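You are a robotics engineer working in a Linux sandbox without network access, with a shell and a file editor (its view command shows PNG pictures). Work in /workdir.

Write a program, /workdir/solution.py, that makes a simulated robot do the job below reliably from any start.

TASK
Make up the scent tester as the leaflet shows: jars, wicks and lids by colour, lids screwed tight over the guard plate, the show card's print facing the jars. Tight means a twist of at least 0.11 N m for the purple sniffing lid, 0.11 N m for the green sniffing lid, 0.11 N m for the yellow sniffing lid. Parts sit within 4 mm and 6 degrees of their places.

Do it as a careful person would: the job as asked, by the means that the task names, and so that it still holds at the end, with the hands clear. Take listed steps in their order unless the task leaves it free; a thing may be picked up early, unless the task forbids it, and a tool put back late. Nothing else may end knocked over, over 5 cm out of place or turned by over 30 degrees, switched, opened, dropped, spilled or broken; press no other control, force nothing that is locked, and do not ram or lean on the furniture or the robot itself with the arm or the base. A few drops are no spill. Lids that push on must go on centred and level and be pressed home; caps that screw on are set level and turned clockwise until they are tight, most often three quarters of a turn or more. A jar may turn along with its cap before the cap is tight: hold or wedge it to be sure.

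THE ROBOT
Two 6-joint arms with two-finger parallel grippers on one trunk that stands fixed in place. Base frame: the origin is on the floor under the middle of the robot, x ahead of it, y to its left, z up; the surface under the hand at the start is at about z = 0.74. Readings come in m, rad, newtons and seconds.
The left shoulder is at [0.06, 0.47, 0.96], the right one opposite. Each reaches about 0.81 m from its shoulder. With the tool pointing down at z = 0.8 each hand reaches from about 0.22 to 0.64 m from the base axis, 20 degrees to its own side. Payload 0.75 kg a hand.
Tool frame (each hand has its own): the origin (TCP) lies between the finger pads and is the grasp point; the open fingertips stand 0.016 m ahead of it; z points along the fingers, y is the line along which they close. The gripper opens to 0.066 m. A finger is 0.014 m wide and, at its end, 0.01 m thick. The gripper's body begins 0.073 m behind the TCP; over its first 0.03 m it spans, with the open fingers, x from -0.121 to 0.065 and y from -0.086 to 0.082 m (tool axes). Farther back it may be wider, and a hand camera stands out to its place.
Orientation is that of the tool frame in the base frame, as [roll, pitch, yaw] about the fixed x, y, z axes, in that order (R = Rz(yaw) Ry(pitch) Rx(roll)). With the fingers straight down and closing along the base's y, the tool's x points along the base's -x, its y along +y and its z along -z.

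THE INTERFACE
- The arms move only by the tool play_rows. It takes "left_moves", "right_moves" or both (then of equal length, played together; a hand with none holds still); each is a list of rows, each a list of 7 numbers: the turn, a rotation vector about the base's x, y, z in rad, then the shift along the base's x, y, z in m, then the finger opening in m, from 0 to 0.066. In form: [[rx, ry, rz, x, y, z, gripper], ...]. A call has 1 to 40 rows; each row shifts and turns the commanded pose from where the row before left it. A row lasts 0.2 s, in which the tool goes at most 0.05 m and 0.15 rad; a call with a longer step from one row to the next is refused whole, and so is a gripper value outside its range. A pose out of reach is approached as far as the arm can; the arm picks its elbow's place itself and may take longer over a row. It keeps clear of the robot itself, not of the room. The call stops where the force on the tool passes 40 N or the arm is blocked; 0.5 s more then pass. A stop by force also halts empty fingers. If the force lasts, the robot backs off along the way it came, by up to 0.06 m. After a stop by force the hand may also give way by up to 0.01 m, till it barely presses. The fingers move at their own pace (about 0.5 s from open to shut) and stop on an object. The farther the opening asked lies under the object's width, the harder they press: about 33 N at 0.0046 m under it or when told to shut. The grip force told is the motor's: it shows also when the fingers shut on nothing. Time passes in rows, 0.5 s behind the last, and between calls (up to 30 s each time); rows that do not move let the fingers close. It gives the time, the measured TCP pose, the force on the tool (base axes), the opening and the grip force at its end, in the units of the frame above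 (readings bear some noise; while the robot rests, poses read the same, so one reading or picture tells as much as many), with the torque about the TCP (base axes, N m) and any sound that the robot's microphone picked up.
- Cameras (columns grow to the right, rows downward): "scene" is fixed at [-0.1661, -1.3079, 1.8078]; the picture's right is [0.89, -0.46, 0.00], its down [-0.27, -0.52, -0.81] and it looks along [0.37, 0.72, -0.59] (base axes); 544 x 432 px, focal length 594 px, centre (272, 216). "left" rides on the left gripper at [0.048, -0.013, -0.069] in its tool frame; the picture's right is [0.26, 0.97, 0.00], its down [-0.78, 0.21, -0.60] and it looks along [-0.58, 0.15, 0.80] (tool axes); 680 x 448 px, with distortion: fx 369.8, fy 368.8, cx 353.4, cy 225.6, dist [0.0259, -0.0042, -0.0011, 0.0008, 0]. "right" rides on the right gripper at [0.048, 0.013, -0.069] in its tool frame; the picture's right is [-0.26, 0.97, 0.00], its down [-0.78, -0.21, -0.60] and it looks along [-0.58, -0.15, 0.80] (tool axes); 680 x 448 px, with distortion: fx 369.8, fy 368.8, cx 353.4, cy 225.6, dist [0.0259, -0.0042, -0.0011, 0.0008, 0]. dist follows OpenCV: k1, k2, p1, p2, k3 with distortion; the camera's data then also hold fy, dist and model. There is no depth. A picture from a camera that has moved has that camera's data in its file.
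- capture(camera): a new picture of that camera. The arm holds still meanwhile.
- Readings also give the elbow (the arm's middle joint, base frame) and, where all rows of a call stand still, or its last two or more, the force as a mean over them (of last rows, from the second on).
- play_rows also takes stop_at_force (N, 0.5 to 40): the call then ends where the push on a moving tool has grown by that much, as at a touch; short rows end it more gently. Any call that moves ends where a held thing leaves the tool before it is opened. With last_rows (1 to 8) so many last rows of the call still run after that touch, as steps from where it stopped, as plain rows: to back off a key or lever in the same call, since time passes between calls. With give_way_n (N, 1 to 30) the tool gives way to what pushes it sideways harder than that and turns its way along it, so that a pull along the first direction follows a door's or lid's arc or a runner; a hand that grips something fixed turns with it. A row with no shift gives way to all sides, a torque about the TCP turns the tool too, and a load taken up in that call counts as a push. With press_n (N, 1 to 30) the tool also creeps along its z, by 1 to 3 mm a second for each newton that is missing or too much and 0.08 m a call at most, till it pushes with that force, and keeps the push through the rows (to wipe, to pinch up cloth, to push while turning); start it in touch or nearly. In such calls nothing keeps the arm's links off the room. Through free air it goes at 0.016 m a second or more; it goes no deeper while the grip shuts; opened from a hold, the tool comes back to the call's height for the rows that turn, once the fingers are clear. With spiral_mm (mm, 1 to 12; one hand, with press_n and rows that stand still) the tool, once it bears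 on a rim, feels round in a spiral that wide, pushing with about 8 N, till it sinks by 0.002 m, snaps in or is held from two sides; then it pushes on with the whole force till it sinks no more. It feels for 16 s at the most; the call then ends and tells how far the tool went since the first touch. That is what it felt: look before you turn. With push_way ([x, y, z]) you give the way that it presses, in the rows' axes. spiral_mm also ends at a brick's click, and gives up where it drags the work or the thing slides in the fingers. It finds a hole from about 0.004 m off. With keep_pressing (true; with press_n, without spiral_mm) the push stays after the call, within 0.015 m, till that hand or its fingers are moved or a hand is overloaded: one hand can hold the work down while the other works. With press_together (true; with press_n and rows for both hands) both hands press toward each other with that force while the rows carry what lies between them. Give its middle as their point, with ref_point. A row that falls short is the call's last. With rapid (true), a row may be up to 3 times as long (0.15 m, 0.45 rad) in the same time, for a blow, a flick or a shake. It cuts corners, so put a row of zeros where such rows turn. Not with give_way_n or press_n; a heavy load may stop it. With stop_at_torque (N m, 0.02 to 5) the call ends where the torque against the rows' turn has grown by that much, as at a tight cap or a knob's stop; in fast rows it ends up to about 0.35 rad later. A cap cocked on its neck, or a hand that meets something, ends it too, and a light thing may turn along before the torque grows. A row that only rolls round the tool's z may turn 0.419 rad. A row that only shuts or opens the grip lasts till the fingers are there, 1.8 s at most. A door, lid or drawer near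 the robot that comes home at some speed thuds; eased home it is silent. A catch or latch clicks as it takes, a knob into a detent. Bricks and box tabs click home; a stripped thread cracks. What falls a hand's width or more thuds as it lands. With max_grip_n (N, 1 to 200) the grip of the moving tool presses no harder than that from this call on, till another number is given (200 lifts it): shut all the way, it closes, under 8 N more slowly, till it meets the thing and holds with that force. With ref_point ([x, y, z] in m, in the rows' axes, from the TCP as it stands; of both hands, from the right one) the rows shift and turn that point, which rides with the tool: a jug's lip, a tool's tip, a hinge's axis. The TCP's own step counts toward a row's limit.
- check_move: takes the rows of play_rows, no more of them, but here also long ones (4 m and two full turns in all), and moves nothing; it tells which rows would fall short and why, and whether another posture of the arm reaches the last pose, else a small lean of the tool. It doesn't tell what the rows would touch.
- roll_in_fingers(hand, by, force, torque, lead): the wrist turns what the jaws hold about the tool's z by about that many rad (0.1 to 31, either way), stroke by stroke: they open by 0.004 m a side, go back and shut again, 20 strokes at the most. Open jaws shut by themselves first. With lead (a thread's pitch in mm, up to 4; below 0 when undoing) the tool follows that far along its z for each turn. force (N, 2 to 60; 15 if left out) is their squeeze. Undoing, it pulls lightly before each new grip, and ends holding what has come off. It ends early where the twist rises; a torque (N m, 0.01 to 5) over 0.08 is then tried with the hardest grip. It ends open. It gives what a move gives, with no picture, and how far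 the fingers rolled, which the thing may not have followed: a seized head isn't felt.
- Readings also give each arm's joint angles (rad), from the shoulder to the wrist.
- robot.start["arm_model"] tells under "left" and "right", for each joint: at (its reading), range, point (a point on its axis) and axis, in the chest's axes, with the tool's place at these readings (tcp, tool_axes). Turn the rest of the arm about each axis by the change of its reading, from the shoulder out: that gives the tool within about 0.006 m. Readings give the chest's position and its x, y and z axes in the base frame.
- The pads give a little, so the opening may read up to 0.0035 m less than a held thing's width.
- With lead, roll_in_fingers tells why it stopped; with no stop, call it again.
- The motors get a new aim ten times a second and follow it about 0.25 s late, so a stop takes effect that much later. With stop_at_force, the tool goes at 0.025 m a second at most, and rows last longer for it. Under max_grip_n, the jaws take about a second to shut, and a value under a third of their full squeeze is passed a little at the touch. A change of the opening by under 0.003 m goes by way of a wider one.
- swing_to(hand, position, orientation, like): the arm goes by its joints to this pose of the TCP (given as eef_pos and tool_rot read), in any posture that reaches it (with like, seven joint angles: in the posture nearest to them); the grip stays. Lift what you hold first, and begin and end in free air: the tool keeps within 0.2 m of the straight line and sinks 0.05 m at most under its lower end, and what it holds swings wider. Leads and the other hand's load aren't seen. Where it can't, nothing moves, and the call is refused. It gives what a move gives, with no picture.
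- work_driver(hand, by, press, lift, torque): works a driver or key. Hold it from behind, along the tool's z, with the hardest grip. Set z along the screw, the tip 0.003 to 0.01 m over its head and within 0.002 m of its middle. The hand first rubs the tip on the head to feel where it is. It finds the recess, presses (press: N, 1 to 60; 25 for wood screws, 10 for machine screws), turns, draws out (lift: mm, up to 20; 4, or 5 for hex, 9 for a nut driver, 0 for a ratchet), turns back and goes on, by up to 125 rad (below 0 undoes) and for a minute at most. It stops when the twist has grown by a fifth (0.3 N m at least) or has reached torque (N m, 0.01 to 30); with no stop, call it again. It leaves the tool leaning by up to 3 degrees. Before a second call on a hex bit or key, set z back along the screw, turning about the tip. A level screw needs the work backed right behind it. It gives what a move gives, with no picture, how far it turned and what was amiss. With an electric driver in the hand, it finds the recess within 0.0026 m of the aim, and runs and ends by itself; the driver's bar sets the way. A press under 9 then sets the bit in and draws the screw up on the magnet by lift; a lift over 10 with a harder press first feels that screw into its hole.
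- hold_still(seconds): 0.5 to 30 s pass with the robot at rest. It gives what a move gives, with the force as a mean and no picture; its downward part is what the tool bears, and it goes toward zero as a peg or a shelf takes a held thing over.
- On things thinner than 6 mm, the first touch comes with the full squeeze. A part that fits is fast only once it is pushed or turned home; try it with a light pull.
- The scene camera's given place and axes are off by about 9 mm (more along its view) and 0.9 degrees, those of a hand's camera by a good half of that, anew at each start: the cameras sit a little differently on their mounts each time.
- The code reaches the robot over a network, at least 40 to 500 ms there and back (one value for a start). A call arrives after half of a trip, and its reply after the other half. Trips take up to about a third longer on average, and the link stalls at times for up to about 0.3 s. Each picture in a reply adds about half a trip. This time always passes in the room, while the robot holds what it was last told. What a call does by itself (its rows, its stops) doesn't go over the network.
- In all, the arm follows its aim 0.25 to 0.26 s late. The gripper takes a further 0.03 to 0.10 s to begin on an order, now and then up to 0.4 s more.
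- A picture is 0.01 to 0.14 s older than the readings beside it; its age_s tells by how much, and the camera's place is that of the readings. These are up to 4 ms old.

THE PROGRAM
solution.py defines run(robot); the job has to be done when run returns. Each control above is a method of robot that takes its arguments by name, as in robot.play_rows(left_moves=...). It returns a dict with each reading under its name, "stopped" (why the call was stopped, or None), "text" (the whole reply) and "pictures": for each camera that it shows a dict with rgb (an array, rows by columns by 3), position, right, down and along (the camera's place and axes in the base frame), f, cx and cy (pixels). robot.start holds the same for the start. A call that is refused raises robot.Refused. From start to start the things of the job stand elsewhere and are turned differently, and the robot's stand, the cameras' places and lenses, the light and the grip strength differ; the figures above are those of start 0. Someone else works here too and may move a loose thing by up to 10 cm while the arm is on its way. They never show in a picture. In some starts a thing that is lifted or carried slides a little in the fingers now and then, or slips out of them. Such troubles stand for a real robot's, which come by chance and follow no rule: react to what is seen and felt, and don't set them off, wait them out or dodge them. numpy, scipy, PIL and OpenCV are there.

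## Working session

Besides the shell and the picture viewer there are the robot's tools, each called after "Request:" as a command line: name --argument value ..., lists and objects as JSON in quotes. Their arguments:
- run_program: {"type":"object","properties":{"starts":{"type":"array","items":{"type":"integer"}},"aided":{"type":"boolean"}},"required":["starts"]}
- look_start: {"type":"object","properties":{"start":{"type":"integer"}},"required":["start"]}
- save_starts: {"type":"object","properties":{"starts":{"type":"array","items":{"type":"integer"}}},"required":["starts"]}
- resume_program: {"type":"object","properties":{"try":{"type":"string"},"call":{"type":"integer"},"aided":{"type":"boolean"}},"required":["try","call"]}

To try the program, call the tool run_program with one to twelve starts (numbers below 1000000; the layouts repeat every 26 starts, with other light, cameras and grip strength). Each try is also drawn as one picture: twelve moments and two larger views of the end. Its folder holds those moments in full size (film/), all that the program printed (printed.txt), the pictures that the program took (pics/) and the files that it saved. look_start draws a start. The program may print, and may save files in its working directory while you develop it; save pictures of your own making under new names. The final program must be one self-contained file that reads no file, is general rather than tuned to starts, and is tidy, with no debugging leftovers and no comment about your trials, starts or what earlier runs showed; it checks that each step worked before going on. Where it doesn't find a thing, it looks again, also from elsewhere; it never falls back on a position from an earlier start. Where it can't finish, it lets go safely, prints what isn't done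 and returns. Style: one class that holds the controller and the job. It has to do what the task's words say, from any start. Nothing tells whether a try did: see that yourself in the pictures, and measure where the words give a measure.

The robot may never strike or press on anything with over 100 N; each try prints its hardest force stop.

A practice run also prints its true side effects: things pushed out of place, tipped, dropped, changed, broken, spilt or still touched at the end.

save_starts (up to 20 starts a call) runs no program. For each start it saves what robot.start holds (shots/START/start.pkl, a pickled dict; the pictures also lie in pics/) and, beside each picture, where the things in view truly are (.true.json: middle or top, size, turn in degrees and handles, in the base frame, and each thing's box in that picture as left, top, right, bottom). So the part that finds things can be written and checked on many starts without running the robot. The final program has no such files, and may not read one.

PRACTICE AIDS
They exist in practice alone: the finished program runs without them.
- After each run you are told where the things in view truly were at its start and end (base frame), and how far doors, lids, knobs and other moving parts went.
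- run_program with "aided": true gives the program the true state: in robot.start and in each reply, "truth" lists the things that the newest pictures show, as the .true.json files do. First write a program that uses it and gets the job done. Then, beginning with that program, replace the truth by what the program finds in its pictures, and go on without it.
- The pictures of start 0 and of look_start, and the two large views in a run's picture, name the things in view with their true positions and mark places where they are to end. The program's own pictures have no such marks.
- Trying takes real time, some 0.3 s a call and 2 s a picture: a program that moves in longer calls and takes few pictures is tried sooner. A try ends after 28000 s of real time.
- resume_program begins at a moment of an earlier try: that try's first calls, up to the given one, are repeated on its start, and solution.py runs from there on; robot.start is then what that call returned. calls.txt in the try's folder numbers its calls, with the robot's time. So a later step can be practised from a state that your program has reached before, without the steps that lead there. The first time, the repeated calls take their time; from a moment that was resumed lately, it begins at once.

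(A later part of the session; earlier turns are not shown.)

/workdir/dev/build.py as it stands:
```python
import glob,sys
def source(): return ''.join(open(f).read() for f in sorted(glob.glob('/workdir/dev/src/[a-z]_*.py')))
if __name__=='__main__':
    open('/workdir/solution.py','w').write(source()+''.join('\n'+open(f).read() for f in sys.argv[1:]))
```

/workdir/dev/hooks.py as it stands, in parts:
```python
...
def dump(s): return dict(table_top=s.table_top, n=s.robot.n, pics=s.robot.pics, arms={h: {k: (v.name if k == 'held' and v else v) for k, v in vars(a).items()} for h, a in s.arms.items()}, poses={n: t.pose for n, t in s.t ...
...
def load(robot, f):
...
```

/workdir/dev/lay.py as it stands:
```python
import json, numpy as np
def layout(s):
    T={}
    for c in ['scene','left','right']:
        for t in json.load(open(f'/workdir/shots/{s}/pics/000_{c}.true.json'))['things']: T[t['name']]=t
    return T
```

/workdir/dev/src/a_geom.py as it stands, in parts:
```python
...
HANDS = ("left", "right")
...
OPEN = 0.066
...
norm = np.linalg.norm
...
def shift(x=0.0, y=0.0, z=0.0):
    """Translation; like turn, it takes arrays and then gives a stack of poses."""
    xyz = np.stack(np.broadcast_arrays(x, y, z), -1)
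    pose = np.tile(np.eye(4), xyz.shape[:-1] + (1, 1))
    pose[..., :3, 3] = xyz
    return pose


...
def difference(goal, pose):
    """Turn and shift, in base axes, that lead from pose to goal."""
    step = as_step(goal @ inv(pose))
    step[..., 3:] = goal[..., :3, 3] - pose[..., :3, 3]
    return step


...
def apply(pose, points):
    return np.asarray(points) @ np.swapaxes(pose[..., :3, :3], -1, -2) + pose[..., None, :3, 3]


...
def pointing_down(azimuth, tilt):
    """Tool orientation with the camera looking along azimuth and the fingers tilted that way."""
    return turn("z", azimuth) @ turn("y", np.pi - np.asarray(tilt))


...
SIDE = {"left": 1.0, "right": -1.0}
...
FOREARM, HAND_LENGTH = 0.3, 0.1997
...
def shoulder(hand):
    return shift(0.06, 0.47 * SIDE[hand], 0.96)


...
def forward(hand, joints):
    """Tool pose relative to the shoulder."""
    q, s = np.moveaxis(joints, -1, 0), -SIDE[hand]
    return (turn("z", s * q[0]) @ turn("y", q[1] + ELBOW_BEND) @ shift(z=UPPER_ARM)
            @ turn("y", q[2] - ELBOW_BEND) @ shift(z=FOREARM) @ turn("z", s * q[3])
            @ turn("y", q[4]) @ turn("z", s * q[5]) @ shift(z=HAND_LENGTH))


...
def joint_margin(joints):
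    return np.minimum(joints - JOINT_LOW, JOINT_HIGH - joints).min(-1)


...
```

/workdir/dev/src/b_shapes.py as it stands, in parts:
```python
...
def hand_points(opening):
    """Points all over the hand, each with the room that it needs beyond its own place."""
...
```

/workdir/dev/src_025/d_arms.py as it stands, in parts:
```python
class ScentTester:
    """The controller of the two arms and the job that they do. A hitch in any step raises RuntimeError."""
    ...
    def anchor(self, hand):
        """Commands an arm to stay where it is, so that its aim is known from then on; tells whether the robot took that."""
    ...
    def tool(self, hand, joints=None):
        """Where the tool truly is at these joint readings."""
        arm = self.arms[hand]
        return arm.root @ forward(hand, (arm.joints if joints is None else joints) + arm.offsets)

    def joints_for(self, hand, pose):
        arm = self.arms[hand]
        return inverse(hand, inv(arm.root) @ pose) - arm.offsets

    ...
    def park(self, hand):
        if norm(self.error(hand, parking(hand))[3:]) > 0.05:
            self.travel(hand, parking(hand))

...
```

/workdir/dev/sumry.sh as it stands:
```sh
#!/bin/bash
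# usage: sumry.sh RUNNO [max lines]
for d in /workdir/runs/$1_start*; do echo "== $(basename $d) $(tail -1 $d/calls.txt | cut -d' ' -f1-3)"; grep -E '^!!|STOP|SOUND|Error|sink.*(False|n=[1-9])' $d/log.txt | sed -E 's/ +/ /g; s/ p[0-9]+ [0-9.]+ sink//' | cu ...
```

```bash
cd /workdir/runs; for k in jar wick plate lid; do echo "$k: lower T $(cat 025_*/log.txt 029_*/log.txt 030_*/log.txt | grep -cE "lower .*$k True") F $(cat 025_*/log.txt 029_*/log.txt 030_*/log.txt| grep -cE "lower .*$k False") jiggled $(cat 025_*/log.txt 029_*/log.txt 030_*/log.txt| grep -cE "sink .*$k .*n=[1-9]")"; done; cd ../dev; ./sumry.sh 030 6 | grep -v "sink" | head -70
```

```text
jar: lower T 80 F 0 jiggled 17
wick: lower T 78 F 1 jiggled 9
plate: lower T 25 F 2 jiggled 6
lid: lower T 63 F 1 jiggled 43
== 030_start26 615 1135.0 s
 316 purple lid to -4 True n=1 (-0.2 1.0 -0.3) (-0.9 -1.0 -5.8)
 518 yellow lid to -4 True n=1 (2.2 2.1 0.1) (-1.6 -0.9 -5.9)
== 030_start27 507 1063.5 s
 235 purple lid to -4 True n=2 (-0.3 0.2 -0.5) (0.0 2.7 -1.4) (1.2 -0.6 -3.1)
 387 yellow lid to -4 True n=1 (0.0 1.2 -1.7) (-0.7 -1.4 -6.2)
 477 card to -3 False n=3 (2.0 0.8 2.0) (-2.7 1.3 1.0) (-0.8 -0.4 2.0) (1.3 1.3 3.9)
!! 478 p108 advance the card won't go into its place [base 0.95/22][card 0.78/49]
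 498 card to -3 True n=2 (3.8 1.2 -0.3) (1.0 0.1 -1.8) (-1.1 -1.2 -7.9)
== 030_start28 543 1022.8 s
 116 yellow jar to -6 True n=1 (0.6 -1.3 -2.5) (-1.0 0.7 -9.2)
 337 green lid to -4 True n=2 (-0.0 0.2 -0.0) (1.5 2.0 -0.9) (-1.4 -1.5 -6.1)
 434 yellow lid to -4 True n=2 (1.2 1.1 0.5) (1.2 0.7 0.3) (-1.4 -2.3 -5.2)
== 030_start30 664 1201.2 s
 243 plate to -10 True n=1 (0.3 -2.9 -5.9) (1.1 0.2 -11.5)
 247 plate to -20 False n=3 (2.4 -1.9 -11.6) (0.3 -1.2 -11.8) (-0.2 -0.5 -11.9) (-0.5 0.1 -12.1)
!! 248 p71 advance the plate won't go into its place [base 1.00/34][plate 0.82/237]
!! 258 p72 settle the left hand doesn't get to where it should [base 1.00/37][plate 0.64/234]
 316 purple lid to -4 True n=2 (1.2 0.2 0.3) (1.0 0.4 -0.1) (-1.1 -0.6 -4.9)
!! 391 p92 sight the green lid isn't where it was [green lid 0.00/68][green lid 0.85/68]
== 030_start31 639 1238.9 s
 74 purple jar to -6 True n=1 (1.6 -1.3 -2.0) (0.3 -0.4 -4.8)
 100 green jar to -10 True n=1 (0.9 0.6 -4.1) (0.5 -0.6 -12.7)
 STOP 117 stopped in row 5 (left hand): the held thing left the tool; the commanded pose is now the measured one
!! 118 p39 play the left arm was stopped: stopped in row 5 (left hand): the held thing left the tool; the commanded pose is now the measured one [yell
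!! 151 p51 sight the base isn't where it was [base 0.55/80][base 0.03/114]
 169 yellow jar to -6 True n=1 (1.2 -2.2 -3.0) (-0.7 0.4 -7.8)
== 030_start34 578 1136.8 s
 263 plate to -6 True n=1 (1.0 0.1 -1.0) (-1.8 -1.1 -11.1)
 290 purple lid to -4 True n=1 (1.6 1.9 -0.0) (-1.3 -0.6 -5.2)
 400 green lid to -4 True n=2 (0.5 0.8 0.0) (0.4 1.2 -0.2) (-1.8 -1.5 -5.0)
 486 yellow lid to -4 True n=1 (-0.0 0.8 -0.1) (-0.9 -0.4 -4.8)
 569 card to -3 True n=1 (0.9 -0.0 -2.1) (-0.5 -1.3 -9.0)
== 030_start38 560 1170.5 s
 89 green jar to -6 True n=1 (0.8 -1.2 -2.9) (-0.9 0.8 -9.2)
 261 purple lid to -4 True n=3 (1.0 0.4 -0.2) (0.3 1.2 -0.4) (-0.0 1.0 -0.9) (-1.5 -2.3 -5.9)
 348 green lid to -4 True n=2 (1.1 1.0 0.7) (0.8 1.6 -0.3) (-1.0 -1.8 -5.5)
 469 yellow lid to -4 True n=2 (0.6 0.9 0.2) (1.0 1.3 -0.0) (-1.5 -0.6 -3.7)
 551 card to -3 True n=1 (1.7 1.0 -0.1) (-1.1 -1.0 -3.7)
== 030_start41 167 362.3 s
 STOP 89 stopped in row 10 (left hand): the held thing left the tool; the commanded pose is now the measured one
!! 90 p33 play the left arm was stopped: stopped in row 10 (left hand): the held thing left the tool; the commanded pose is now the measured one [gree
!! 114 p41 follow the left arm doesn't follow its way [base 0.90/1193][card 0.78/732]
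!! 120 p41 follow the left arm doesn't follow its way [base 0.90/1193][card 0.78/732]
!! 126 p41 follow the left arm doesn't follow its way [base 0.90/1193][card 0.78/732]
!! 132 p41 follow the left arm doesn't follow its way [base 0.90/1193][card 0.78/732]
== 030_start43 1071 2759.4 s
 72 purple jar to -6 True n=1 (0.9 -0.3 -3.2) (0.1 -0.2 -6.0)
!! 82 p31 sight the green jar isn't where it was [green jar 0.05/101][green jar 0.94/127]
 102 green jar to -6 True n=1 (0.3 -1.0 -2.5) (-1.4 0.7 -9.5)
 213 yellow wick to -6 True n=1 (0.8 0.0 -1.2) (-0.9 0.3 -4.3)
 286 purple lid to -4 True n=1 (-0.8 0.5 -1.9) (-1.2 0.3 -5.8)
 361 green lid to -4 True n=1 (0.5 1.0 -2.1) (0.3 0.5 -6.3)
== 030_start46 570 1061.5 s
 151 yellow jar to -6 True n=1 (1.1 0.9 -2.8) (-0.7 -0.2 -8.4)
 285 purple lid to -4 True n=2 (1.1 1.4 -0.1) (1.0 0.2 -1.4) (-1.2 -1.0 -5.0)
 392 green lid to -4 True n=2 (1.3 1.1 0.2) (0.8 0.3 -0.5) (-1.5 -1.5 -5.7)
 561 card to -3 True n=1 (0.6 0.2 -1.8) (-0.7 -0.6 -6.1)
== 030_start47 602 1287.2 s
 144 purple wick to -6 True n=1 (1.5 -1.2 -3.3) (-0.9 2.9 -11.7)
 494 yellow lid to -4 True n=1 (1.2 1.9 0.0) (-1.4 -0.8 -6.4)
 593 card to -3 True n=1 (0.9 0.6 -0.7) (-1.3 -0.8 -9.2)
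== 030_start51 970 2524.2 s
 246 plate to -6 True n=1 (1.1 1.2 -2.1) (-1.8 -1.2 -5.8)
 426 yellow lid to -4 True n=2 (0.6 1.0 0.1) (0.3 0.7 -0.6) (-2.0 -0.4 -5.9)
 534 card to -3 True n=1 (1.6 -0.4 -1.5) (0.5 0.8 -3.3)
 536 card to -8 True n=1 (0.8 0.5 -3.3) (1.9 -0.1 -5.8)
 538 card to -18 True n=1 (4.7 -2.5 -7.8) (-0.2 2.2 -15.5)
!! 543 p124 sight the card isn't where it was [base 0.94/48][card 0.14/112]
```

```bash
cd /workdir/dev; cat > chk.py <<'E'
def run(robot):
    s = ScentTester(robot); rng = np.random.default_rng(0); out = []
    for hand in HANDS: s.anchor(hand); s.park(hand)
    for hand in ('left',):
        n = 0
        while n < 500:
            T = shift(rng.uniform(.2, .5), SIDE[hand] * rng.uniform(0.1, .6), rng.uniform(.76, 1.05)) @ pointing_down(rng.uniform(-np.pi, np.pi), rng.uniform(-.55, .95))
            q = s.joints_for(hand, T)
            if joint_margin(q) < 0 or q[2] < 1.9: continue
            n += 1
            step = difference(T, s.tool(hand, s.arms[hand].aim))
            r = robot.check_move(**{hand + '_moves': [[*step.tolist(), OPEN]]})
            out.append((hand, q, T, r['text']))
    pickle.dump(out, open('chk.pkl', 'wb'))
E
python3 build.py hooks.py chk.py
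```

```text
(no output)
```

Request:
run_program --starts '[1]' --aided true

```text
start 1: the program crashed; ended at 2 s after 1 calls; force stops 0; side effects: none; picture: runs/031_start1/film.png
truly, at the start (base frame, m): tester base middle [0.417, 0.062, 0.754], turned -87.0 degrees; purple scent jar middle [0.627, 0.214, 0.77], turned -129.0 degrees; purple scent wick middle [0.534, 0.261, 0.762], turned 129.0 degrees; green scent jar middle [0.339, 0.272, 0.77], turned 177.0 degrees; green scent wick middle [0.535, 0.345, 0.762], turned 124.0 degrees; yellow scent jar middle [0.471, 0.219, 0.77], turned -62.0 degrees; yellow scent wick middle [0.412, 0.244, 0.762], turned 55.0 degrees; guard plate middle [0.607, 0.041, 0.747], turned -70.0 degrees; teal show card middle [0.601, -0.172, 0.801], turned -81.0 degrees; purple sniffing lid middle [0.429, -0.255, 0.748], turned -12.0 degrees; green sniffing lid middle [0.478, -0.131, 0.748], turned 36.0 degrees; yellow sniffing lid middle [0.361, -0.145, 0.748], turned 22.0 degrees; small left-foot grey bear slipper middle [0.387, 0.511, 0.773], turned -88.0 degrees; purple size ticket middle [0.541, 0.505, 0.767], turned -90.0 degrees; grey size ticket middle [0.577, 0.505, 0.767], turned -90.0 degrees; ticket holder middle [0.595, 0.505, 0.75], turned -90.0 degrees
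truly, at the end (base frame, m): tester base middle [0.417, 0.062, 0.754], turned -87.0 degrees; purple scent jar middle [0.627, 0.214, 0.77], turned -129.0 degrees; purple scent wick middle [0.534, 0.261, 0.762], turned 129.0 degrees; green scent jar middle [0.339, 0.272, 0.77], turned 177.0 degrees; green scent wick middle [0.535, 0.345, 0.762], turned 124.0 degrees; yellow scent jar middle [0.471, 0.219, 0.77], turned -62.0 degrees; yellow scent wick middle [0.412, 0.244, 0.762], turned 55.0 degrees; guard plate middle [0.607, 0.041, 0.747], turned -70.0 degrees; teal show card middle [0.601, -0.172, 0.801], turned -81.0 degrees; purple sniffing lid middle [0.429, -0.255, 0.748], turned -12.0 degrees; green sniffing lid middle [0.478, -0.131, 0.748], turned 36.0 degrees; yellow sniffing lid middle [0.361, -0.145, 0.748], turned 22.0 degrees; small left-foot grey bear slipper middle [0.387, 0.511, 0.773], turned -88.0 degrees; purple size ticket middle [0.541, 0.505, 0.767], turned -90.0 degrees; grey size ticket middle [0.577, 0.505, 0.767], turned -90.0 degrees; ticket holder middle [0.595, 0.505, 0.75], turned -90.0 degrees
Traceback (most recent call last):
  File "solution.py", line 1841, in run
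    for hand in HANDS: s.anchor(hand); s.park(hand)
                       ~~~~~~~~^^^^^^
  File "solution.py", line 1767, in g
    if m: log('%4d p%-3d %6.1f %s %s' % (self.robot.n, self.robot.pics, self.robot.clock, name, m))
              ~~~~~~~~~~~~~~~~~~~~~~~~^~~~~~~~~~~~~~~~~~~~~~~~~~~~~~~~~~~~~~~~~~~~~~~~~~~~~~~~~~~~
TypeError: %d format: a real number is required, not function
```

```bash
cd /workdir/dev; sed -i 's/    s = ScentTester(robot); rng/    robot = Counting(robot); s = ScentTester(robot); rng/' chk.py; python3 build.py hooks.py chk.py
```

```text
(no output)
```

Request:
run_program --starts '[1]' --aided true

```text
start 1: the program ran to its end; ended at 83 s after 504 calls; force stops 0; side effects: none; picture: runs/032_start1/film.png
truly, at the start (base frame, m): tester base middle [0.417, 0.062, 0.754], turned -87.0 degrees; purple scent jar middle [0.627, 0.214, 0.77], turned -129.0 degrees; purple scent wick middle [0.534, 0.261, 0.762], turned 129.0 degrees; green scent jar middle [0.339, 0.272, 0.77], turned 177.0 degrees; green scent wick middle [0.535, 0.345, 0.762], turned 124.0 degrees; yellow scent jar middle [0.471, 0.219, 0.77], turned -62.0 degrees; yellow scent wick middle [0.412, 0.244, 0.762], turned 55.0 degrees; guard plate middle [0.607, 0.041, 0.747], turned -70.0 degrees; teal show card middle [0.601, -0.172, 0.801], turned -81.0 degrees; purple sniffing lid middle [0.429, -0.255, 0.748], turned -12.0 degrees; green sniffing lid middle [0.478, -0.131, 0.748], turned 36.0 degrees; yellow sniffing lid middle [0.361, -0.145, 0.748], turned 22.0 degrees; small left-foot grey bear slipper middle [0.387, 0.511, 0.773], turned -88.0 degrees; purple size ticket middle [0.541, 0.505, 0.767], turned -90.0 degrees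; grey size ticket middle [0.577, 0.505, 0.767], turned -90.0 degrees; ticket holder middle [0.595, 0.505, 0.75], turned -90.0 degrees
truly, at the end (base frame, m): tester base middle [0.417, 0.062, 0.754], turned -87.0 degrees; purple scent jar middle [0.627, 0.214, 0.77], turned -129.0 degrees; purple scent wick middle [0.534, 0.261, 0.762], turned 129.0 degrees; green scent jar middle [0.339, 0.272, 0.77], turned 177.0 degrees; green scent wick middle [0.535, 0.345, 0.762], turned 124.0 degrees; yellow scent jar middle [0.471, 0.219, 0.77], turned -62.0 degrees; yellow scent wick middle [0.412, 0.244, 0.762], turned 55.0 degrees; guard plate middle [0.607, 0.041, 0.747], turned -70.0 degrees; teal show card middle [0.601, -0.172, 0.801], turned -81.0 degrees; purple sniffing lid middle [0.429, -0.255, 0.748], turned -12.0 degrees; green sniffing lid middle [0.478, -0.131, 0.748], turned 36.0 degrees; yellow sniffing lid middle [0.361, -0.145, 0.748], turned 22.0 degrees; small left-foot grey bear slipper middle [0.387, 0.511, 0.773], turned -88.0 degrees; small right-foot purple rabbit slipper middle [0.387, 0.608, 0.768], turned 85.0 degrees; deep shelf board middle [0.396, -0.588, 0.753], turned -90.0 degrees; purple size ticket middle [0.541, 0.505, 0.767], turned -90.0 degrees
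```

```bash
cd /workdir/dev; python3 - <<'E'
import pickle,re,collections
O=pickle.load(open('/workdir/runs/032_start1/chk.pkl','rb'))
c=collections.Counter(re.sub(r'-?[\d.]+','#',o[3])[:260] for o in O)
for k,v in c.most_common(8): print(v,k,'\n')
E
```

```text
463 every row is in reach 

16 left hand would fall short: row # (row #: the arm would meet the robot's body; short by # m and # rad; no clear posture reaches the last pose from here; it does with the tool turned by [#, #, #] rad about the base axes) 

14 left hand would fall short: row # (row #: joint # at its end (# is at the shoulder); short by # m and # rad; another posture of the arm reaches the last pose) 

7 left hand would fall short: row # (row #: the arm would meet the robot's body; short by # m and # rad; no clear posture reaches the last pose from here) 
```

```bash
cd /workdir/dev; cat > t_self.py <<'E'
from t_plan import *
import re
O=pickle.load(open('/workdir/runs/032_start1/chk.pkl','rb'))
pts=np.vstack([hand_points(OPEN)[:,:3]])
rows=[]
for h,q,T,t in O:
    P=apply(T,pts); S=shoulder(h)[:3,3]
    d=norm(P[:,:2]-S[:2],axis=1); k=d.argmin()
    wrist=T[:3,3]-HAND_LENGTH*T[:3,2]
    kind=0 if 'every' in t else 1 if 'body' in t else 2
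    rows.append((kind,d.min(),P[k,2],norm(wrist[:2]-S[:2]),wrist[2],*q, float(re.search(r'short by ([\d.]+)',t).group(1)) if kind else 0))
R=np.array(rows); np.set_printoptions(formatter={'float':lambda v:'%6.3f'%v})
print(R[R[:,0]==1][np.argsort(R[R[:,0]==1][:,1])]); print(); ok=R[R[:,0]==0]; print(ok[np.argsort(ok[:,1])[:14]]); print(); print(R[R[:,0]==2][:,5:])
print([o[3][:120] for o in O if 'joint' in o[3]][:5])
q=np.array([0.96,0.22,2.62,-1.49,0.78,-0.43]); T=shoulder('left')@forward('left',q); P=apply(T,pts); print(norm(P[:,:2]-S[:2],axis=1).min(), T[:3,3]-HAND_LENGTH*T[:3,2]-S)
E
python3 t_self.py
```

```text
[[ 1.000  0.072  0.962  0.168  1.080 -0.321 -0.444  2.644  0.187  1.102  0.736  0.021]
 [ 1.000  0.073  0.923  0.166  1.044  0.176 -0.322  2.714  0.191  0.855  0.851  0.023]
 [ 1.000  0.077  0.903  0.199  0.969  0.050  0.119  2.668 -0.023  0.319 -2.928  0.029]
 [ 1.000  0.091  0.871  0.173  0.966 -0.000  0.091  2.759 -0.351  0.282 -1.500  0.055]
 [ 1.000  0.091  0.888  0.169  1.003 -0.248 -0.122  2.754  0.742  0.677  0.891  0.014]
 [ 1.000  0.094  0.872  0.183  0.969  0.872  0.094  2.725 -1.242  0.206 -1.268  0.070]
 [ 1.000  0.095  0.917  0.212  0.987 -0.484  0.063  2.619  0.073  0.402  2.622  0.042]
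 [ 1.000  0.100  0.928  0.232  0.978  0.147  0.142  2.550 -0.664  1.225  2.790  0.033]
 [ 1.000  0.102  0.884  0.181  0.983 -0.040  0.014  2.729  0.704  0.430  1.143  0.004]
 [ 1.000  0.111  0.855  0.187  0.954  0.589  0.177  2.710 -1.073  0.338 -0.816  0.018]
 [ 1.000  0.118  0.863  0.208  0.968 -0.477  0.142  2.640  1.498  0.218  1.104  0.011]
 [ 1.000  0.119  0.904  0.249  0.980  1.060  0.168  2.491 -0.548  1.059  2.745  0.012]
 [ 1.000  0.125  0.947  0.272  0.974 -0.966  0.238  2.406  0.291  1.011 -2.876  0.062]
 [ 1.000  0.127  0.842  0.221  0.943  1.190  0.280  2.589 -1.020  1.044  2.849  0.005]
 [ 1.000  0.134  0.859  0.237  0.970 -0.733  0.187  2.534  0.341  0.698  0.437  0.042]
 [ 1.000  0.148  0.884  0.229  0.981  0.804  0.126  2.561  0.320  0.448  1.474  0.060]
 [ 1.000  0.154  0.852  0.232  0.957 -0.589  0.233  2.555  1.361  0.300  1.020  0.005]
 [ 1.000  0.160  0.878  0.234  0.977  1.122  0.152  2.543 -0.873  0.509 -1.035  0.005]
 [ 1.000  0.187  0.873  0.266  0.968  0.787  0.246  2.429  0.361  0.466 -1.735  0.050]
 [ 1.000  0.191  0.865  0.286  0.986  1.049  0.224  2.351 -0.182  0.661  2.379  0.046]
 [ 1.000  0.222  0.867  0.338  0.959  1.132  0.413  2.154 -0.522  0.963  2.569  0.019]
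 [ 1.000  0.231  0.862  0.336  0.971  1.224  0.373  2.162 -0.398  0.857 -0.671  0.063]
 [ 1.000  0.261  0.986  0.391  1.020  1.304  0.373  1.918 -0.336  1.270  2.608  0.017]]

[[ 0.000  0.030  1.043  0.114  1.131 -0.801 -0.808  2.649  0.690  1.576 -1.986  0.000]
 [ 0.000  0.045  1.110  0.145  1.185 -0.375 -0.720  2.425  0.063  1.338  2.573  0.000]
 [ 0.000  0.045  1.139  0.111  1.238  0.551 -0.854  2.307 -0.272  1.556 -2.029  0.000]
 [ 0.000  0.045  1.058  0.122  1.154  0.613 -0.794  2.562 -0.374  1.372  1.605  0.000]
 [ 0.000  0.046  1.022  0.125  1.133  0.761 -0.755  2.618 -0.481  1.392  1.861  0.000]
 [ 0.000  0.053  1.156  0.106  1.161  0.055 -0.872  2.571 -0.696  0.940  1.072  0.000]
 [ 0.000  0.060  1.008  0.161  1.049  0.869 -0.361  2.722 -0.776  1.449  2.488  0.000]
 [ 0.000  0.065  1.098  0.175  1.174  0.674 -0.591  2.392  0.062  1.234  2.624  0.000]
 [ 0.000  0.067  1.003  0.198  1.085 -0.060 -0.343  2.546  0.088  1.099 -2.728  0.000]
 [ 0.000  0.070  1.040  0.153  1.133 -0.245 -0.631  2.557  0.039  1.206  1.818  0.000]
 [ 0.000  0.071  0.971  0.160  1.049 -0.611 -0.370  2.726  0.875  1.360 -2.404  0.000]
 [ 0.000  0.074  1.130  0.153  1.221  0.277 -0.697  2.294 -0.371  1.600 -1.425  0.000]
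 [ 0.000  0.078  1.103  0.157  1.198  0.073 -0.677  2.360  0.136  1.418 -1.286  0.000]
 [ 0.000  0.078  1.127  0.201  1.205  0.142 -0.514  2.239 -0.111  1.601  2.602  0.000]]

[[ 0.970  0.395  1.990  0.030  0.808 -2.764  0.054]
 [ 0.686  0.065  2.255 -0.240  0.556 -2.524  0.039]
 [ 0.799  0.376  1.967 -0.220  0.446 -2.698  0.040]
 [ 0.515  0.275  2.232  0.157  0.887 -2.793  0.040]
 [ 1.021  0.097  2.260 -0.418  0.318 -2.510  0.034]
 [ 0.827  0.004  2.165 -0.104  0.785 -2.705  0.035]
 [ 0.722  0.240  2.040  0.056  0.951 -2.704  0.045]
 [-0.425 -0.212  2.668  0.055  0.615  2.675  0.030]
 [-0.500 -0.051  2.426 -0.033  0.876  2.937  0.021]
 [ 1.066 -0.103  1.993 -0.146  1.179 -2.031  0.072]
 [ 0.518 -0.015  2.130  0.174  1.467 -2.809  0.022]
 [ 0.687  0.001  2.146  0.005  1.001 -2.548  0.041]
 [ 0.883  0.378  2.082 -0.618  0.352 -2.101  0.068]
 [ 0.851  0.251  1.989 -0.392  0.637 -2.190  0.072]]
['left hand would fall short: row 1 (row 1: joint 6 at its end (1 is at the shoulder); short by 0.054 m and 0.401 rad; ano', 'left hand would fall short: row 1 (row 1: joint 6 at its end (1 is at the shoulder); short by 0.039 m and 0.454 rad; ano', 'left hand would fall short: row 1 (row 1: joint 6 at its end (1 is at the shoulder); short by 0.04 m and 0.297 rad; anot', 'left hand would fall short: row 1 (row 1: joint 6 at its end (1 is at the shoulder); short by 0.04 m and 0.489 rad; anot', 'left hand would fall short: row 1 (row 1: joint 6 at its end (1 is at the shoulder); short by 0.034 m and 0.262 rad; ano']
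0.15585665968410362 [ 0.122 -0.175 -0.007]
```

```bash
cd /workdir/dev; cat >> t_self.py <<'E'
print('-----')
pts=np.vstack([hand_points(OPEN)[:,:3]])
lab=np.array([0 if 'every' in o[3] else 1 if 'body' in o[3] else 2 for o in O]); TT=np.array([o[2] for o in O])[lab<2]; lab=lab[lab<2]
P=apply(TT,pts); W=TT[:,:3,3]-HAND_LENGTH*TT[:,:3,2]
res=[]
for X in np.arange(0.0,.2,.01):
  for Z in np.arange(.8,1.02,.01):
    d=np.hypot((P[...,0]-X).clip(0),(P[...,2]-Z).clip(0)).min(1); thr=d[lab==1].max(); res.append(((d[lab==0]<=thr).sum(),X,Z,thr))
print(sorted(res)[:8])
_,X,Z,thr=sorted(res)[0]; D=np.hypot((P[...,0]-X).clip(0),(P[...,2]-Z).clip(0)); d=D.min(1)
for i in np.argsort(d)[:45]: print(lab[i],'%.3f'%d[i],P[i,D[i].argmin()],pts[D[i].argmin()],W[i])
T=shoulder('left')@forward('left',q); P=apply(T,pts); print(np.hypot((P[...,0]-X).clip(0),(P[...,2]-Z).clip(0)).min())
E
python3 t_self.py | sed -n '/-----/,$p'
```

```text
-----
[(np.int64(3), np.float64(0.16), np.float64(0.8700000000000001), np.float64(0.004813450279518794)), (np.int64(4), np.float64(0.14), np.float64(0.8500000000000001), np.float64(0.03187168655813117)), (np.int64(4), np.float64(0.15), np.float64(0.8500000000000001), np.float64(0.024964404729479264)), (np.int64(4), np.float64(0.15), np.float64(0.8600000000000001), np.float64(0.01785057137478556)), (np.int64(5), np.float64(0.14), np.float64(0.8600000000000001), np.float64(0.026668816977301904)), (np.int64(5), np.float64(0.15), np.float64(0.8700000000000001), np.float64(0.014813450279518803)), (np.int64(6), np.float64(0.12), np.float64(0.8400000000000001), np.float64(0.05390314286083624)), (np.int64(6), np.float64(0.13), np.float64(0.8400000000000001), np.float64(0.04596700892719915))]
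1 0.000 [ 0.158  0.195  0.858] [ 0.000  0.047 -0.015] [ 0.163  0.093  1.020]
1 0.000 [ 0.157  0.440  0.865] [ 0.015  0.047 -0.015] [ 0.224  0.441  1.044]
0 0.000 [ 0.157  0.112  0.857] [ 0.065 -0.026 -0.082] [ 0.230  0.115  0.973]
1 0.000 [ 0.146  0.220  0.864] [ 0.030  0.078 -0.108] [ 0.204  0.164  0.959]
1 0.000 [ 0.158  0.388  0.860] [ 0.007  0.078 -0.072] [ 0.142  0.264  0.943]
1 0.000 [ 0.152  0.283  0.866] [-0.038 -0.078 -0.090] [ 0.248  0.282  0.968]
1 0.000 [ 0.159  0.277  0.870] [-0.038  0.056 -0.108] [ 0.178  0.330  0.969]
1 0.000 [ 0.157  0.247  0.813] [ 0.018  0.052 -0.028] [ 0.203  0.222  0.986]
1 0.000 [ 0.159  0.358  0.835] [ 0.018  0.052 -0.028] [ 0.182  0.253  0.980]
1 0.000 [ 0.139  0.476  0.859] [-0.121 -0.033 -0.094] [ 0.259  0.460  0.969]
1 0.000 [ 0.157  0.220  0.804] [-0.018 -0.052 -0.028] [ 0.174  0.154  0.971]
1 0.000 [ 0.159  0.420  0.855] [-0.038 -0.078 -0.108] [ 0.216  0.366  0.954]
1 0.000 [ 0.151  0.465  0.853] [-0.038 -0.078 -0.090] [ 0.233  0.470  0.966]
1 0.000 [ 0.157  0.299  0.800] [ 0.015  0.047 -0.015] [ 0.219  0.305  0.981]
1 0.000 [ 0.159  0.588  0.812] [-0.012 -0.043 -0.003] [ 0.215  0.694  0.974]
1 0.000 [ 0.159  0.585  0.863] [-0.121 -0.011 -0.138] [ 0.244  0.565  0.968]
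1 0.000 [ 0.159  0.638  0.854] [-0.038  0.078 -0.090] [ 0.236  0.629  0.970]
1 0.000 [ 0.153  0.337  0.861] [-0.038 -0.078 -0.090] [ 0.162  0.259  0.977]
0 0.000 [ 0.137  0.182  0.869] [ 0.065 -0.026 -0.068] [ 0.180  0.205  1.010]
1 0.001 [ 0.161  0.586  0.852] [-0.121  0.033 -0.138] [ 0.253  0.599  0.957]
1 0.001 [ 0.152  0.477  0.871] [-0.038  0.078 -0.072] [ 0.224  0.512  1.003]
1 0.003 [ 0.133  0.598  0.873] [-0.121 -0.033 -0.094] [ 0.248  0.569  0.987]
0 0.003 [ 0.163  0.349  0.872] [ 0.030 -0.078 -0.072] [ 0.217  0.405  1.003]
1 0.004 [ 0.164  0.463  0.867] [-0.038  0.078 -0.090] [ 0.241  0.477  0.983]
1 0.005 [ 0.165  0.488  0.870] [ 0.006  0.036  0.017] [ 0.219  0.523  1.080]
1 0.005 [ 0.165  0.560  0.847] [-0.006  0.036  0.017] [ 0.290  0.436  0.978]
0 0.005 [ 0.165  0.283  0.867] [-0.006 -0.036  0.017] [ 0.237  0.376  1.052]
0 0.006 [ 0.166  0.351  0.870] [-0.008  0.039  0.008] [ 0.197  0.401  1.074]
0 0.007 [ 0.160  0.095  0.877] [ 0.030 -0.058 -0.052] [ 0.176  0.151  1.028]
0 0.009 [ 0.169  0.551  0.868] [ 0.018 -0.052 -0.028] [ 0.155  0.608  1.038]
0 0.010 [ 0.170  0.333  0.866] [ 0.065  0.026 -0.068] [ 0.223  0.326  1.005]
0 0.011 [ 0.171  0.163  0.872] [ 0.065 -0.026 -0.068] [ 0.243  0.179  1.001]
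0 0.013 [ 0.173  0.446  0.867] [ 0.030  0.078 -0.090] [ 0.226  0.388  0.981]
0 0.014 [ 0.165  0.325  0.883] [ 0.022  0.057 -0.041] [ 0.147  0.254  1.036]
0 0.014 [ 0.174  0.199  0.864] [ 0.030 -0.078 -0.072] [ 0.286  0.199  0.967]
0 0.015 [ 0.175  0.315  0.840] [-0.006 -0.036  0.017] [ 0.308  0.347  1.013]
0 0.015 [ 0.171  0.281  0.881] [-0.038  0.078 -0.072] [ 0.252  0.277  1.012]
0 0.016 [ 0.176  0.308  0.856] [ 0.030  0.078 -0.072] [ 0.265  0.374  0.961]
0 0.017 [ 0.177  0.566  0.859] [ 0.030  0.078 -0.072] [ 0.267  0.574  0.982]
0 0.019 [ 0.176  0.308  0.880] [ 0.007  0.078 -0.072] [ 0.267  0.282  0.997]
0 0.020 [ 0.180  0.443  0.868] [-0.038 -0.078 -0.072] [ 0.308  0.477  0.947]
0 0.021 [ 0.181  0.482  0.864] [ 0.065 -0.026 -0.082] [ 0.246  0.478  0.985]
0 0.022 [ 0.182  0.509  0.872] [-0.022 -0.057 -0.041] [ 0.264  0.544  1.017]
0 0.022 [ 0.173  0.202  0.887] [ 0.008 -0.039  0.008] [ 0.187  0.345  1.042]
0 0.022 [ 0.178  0.524  0.882] [ 0.030 -0.078 -0.072] [ 0.204  0.624  0.993]
0.0
```

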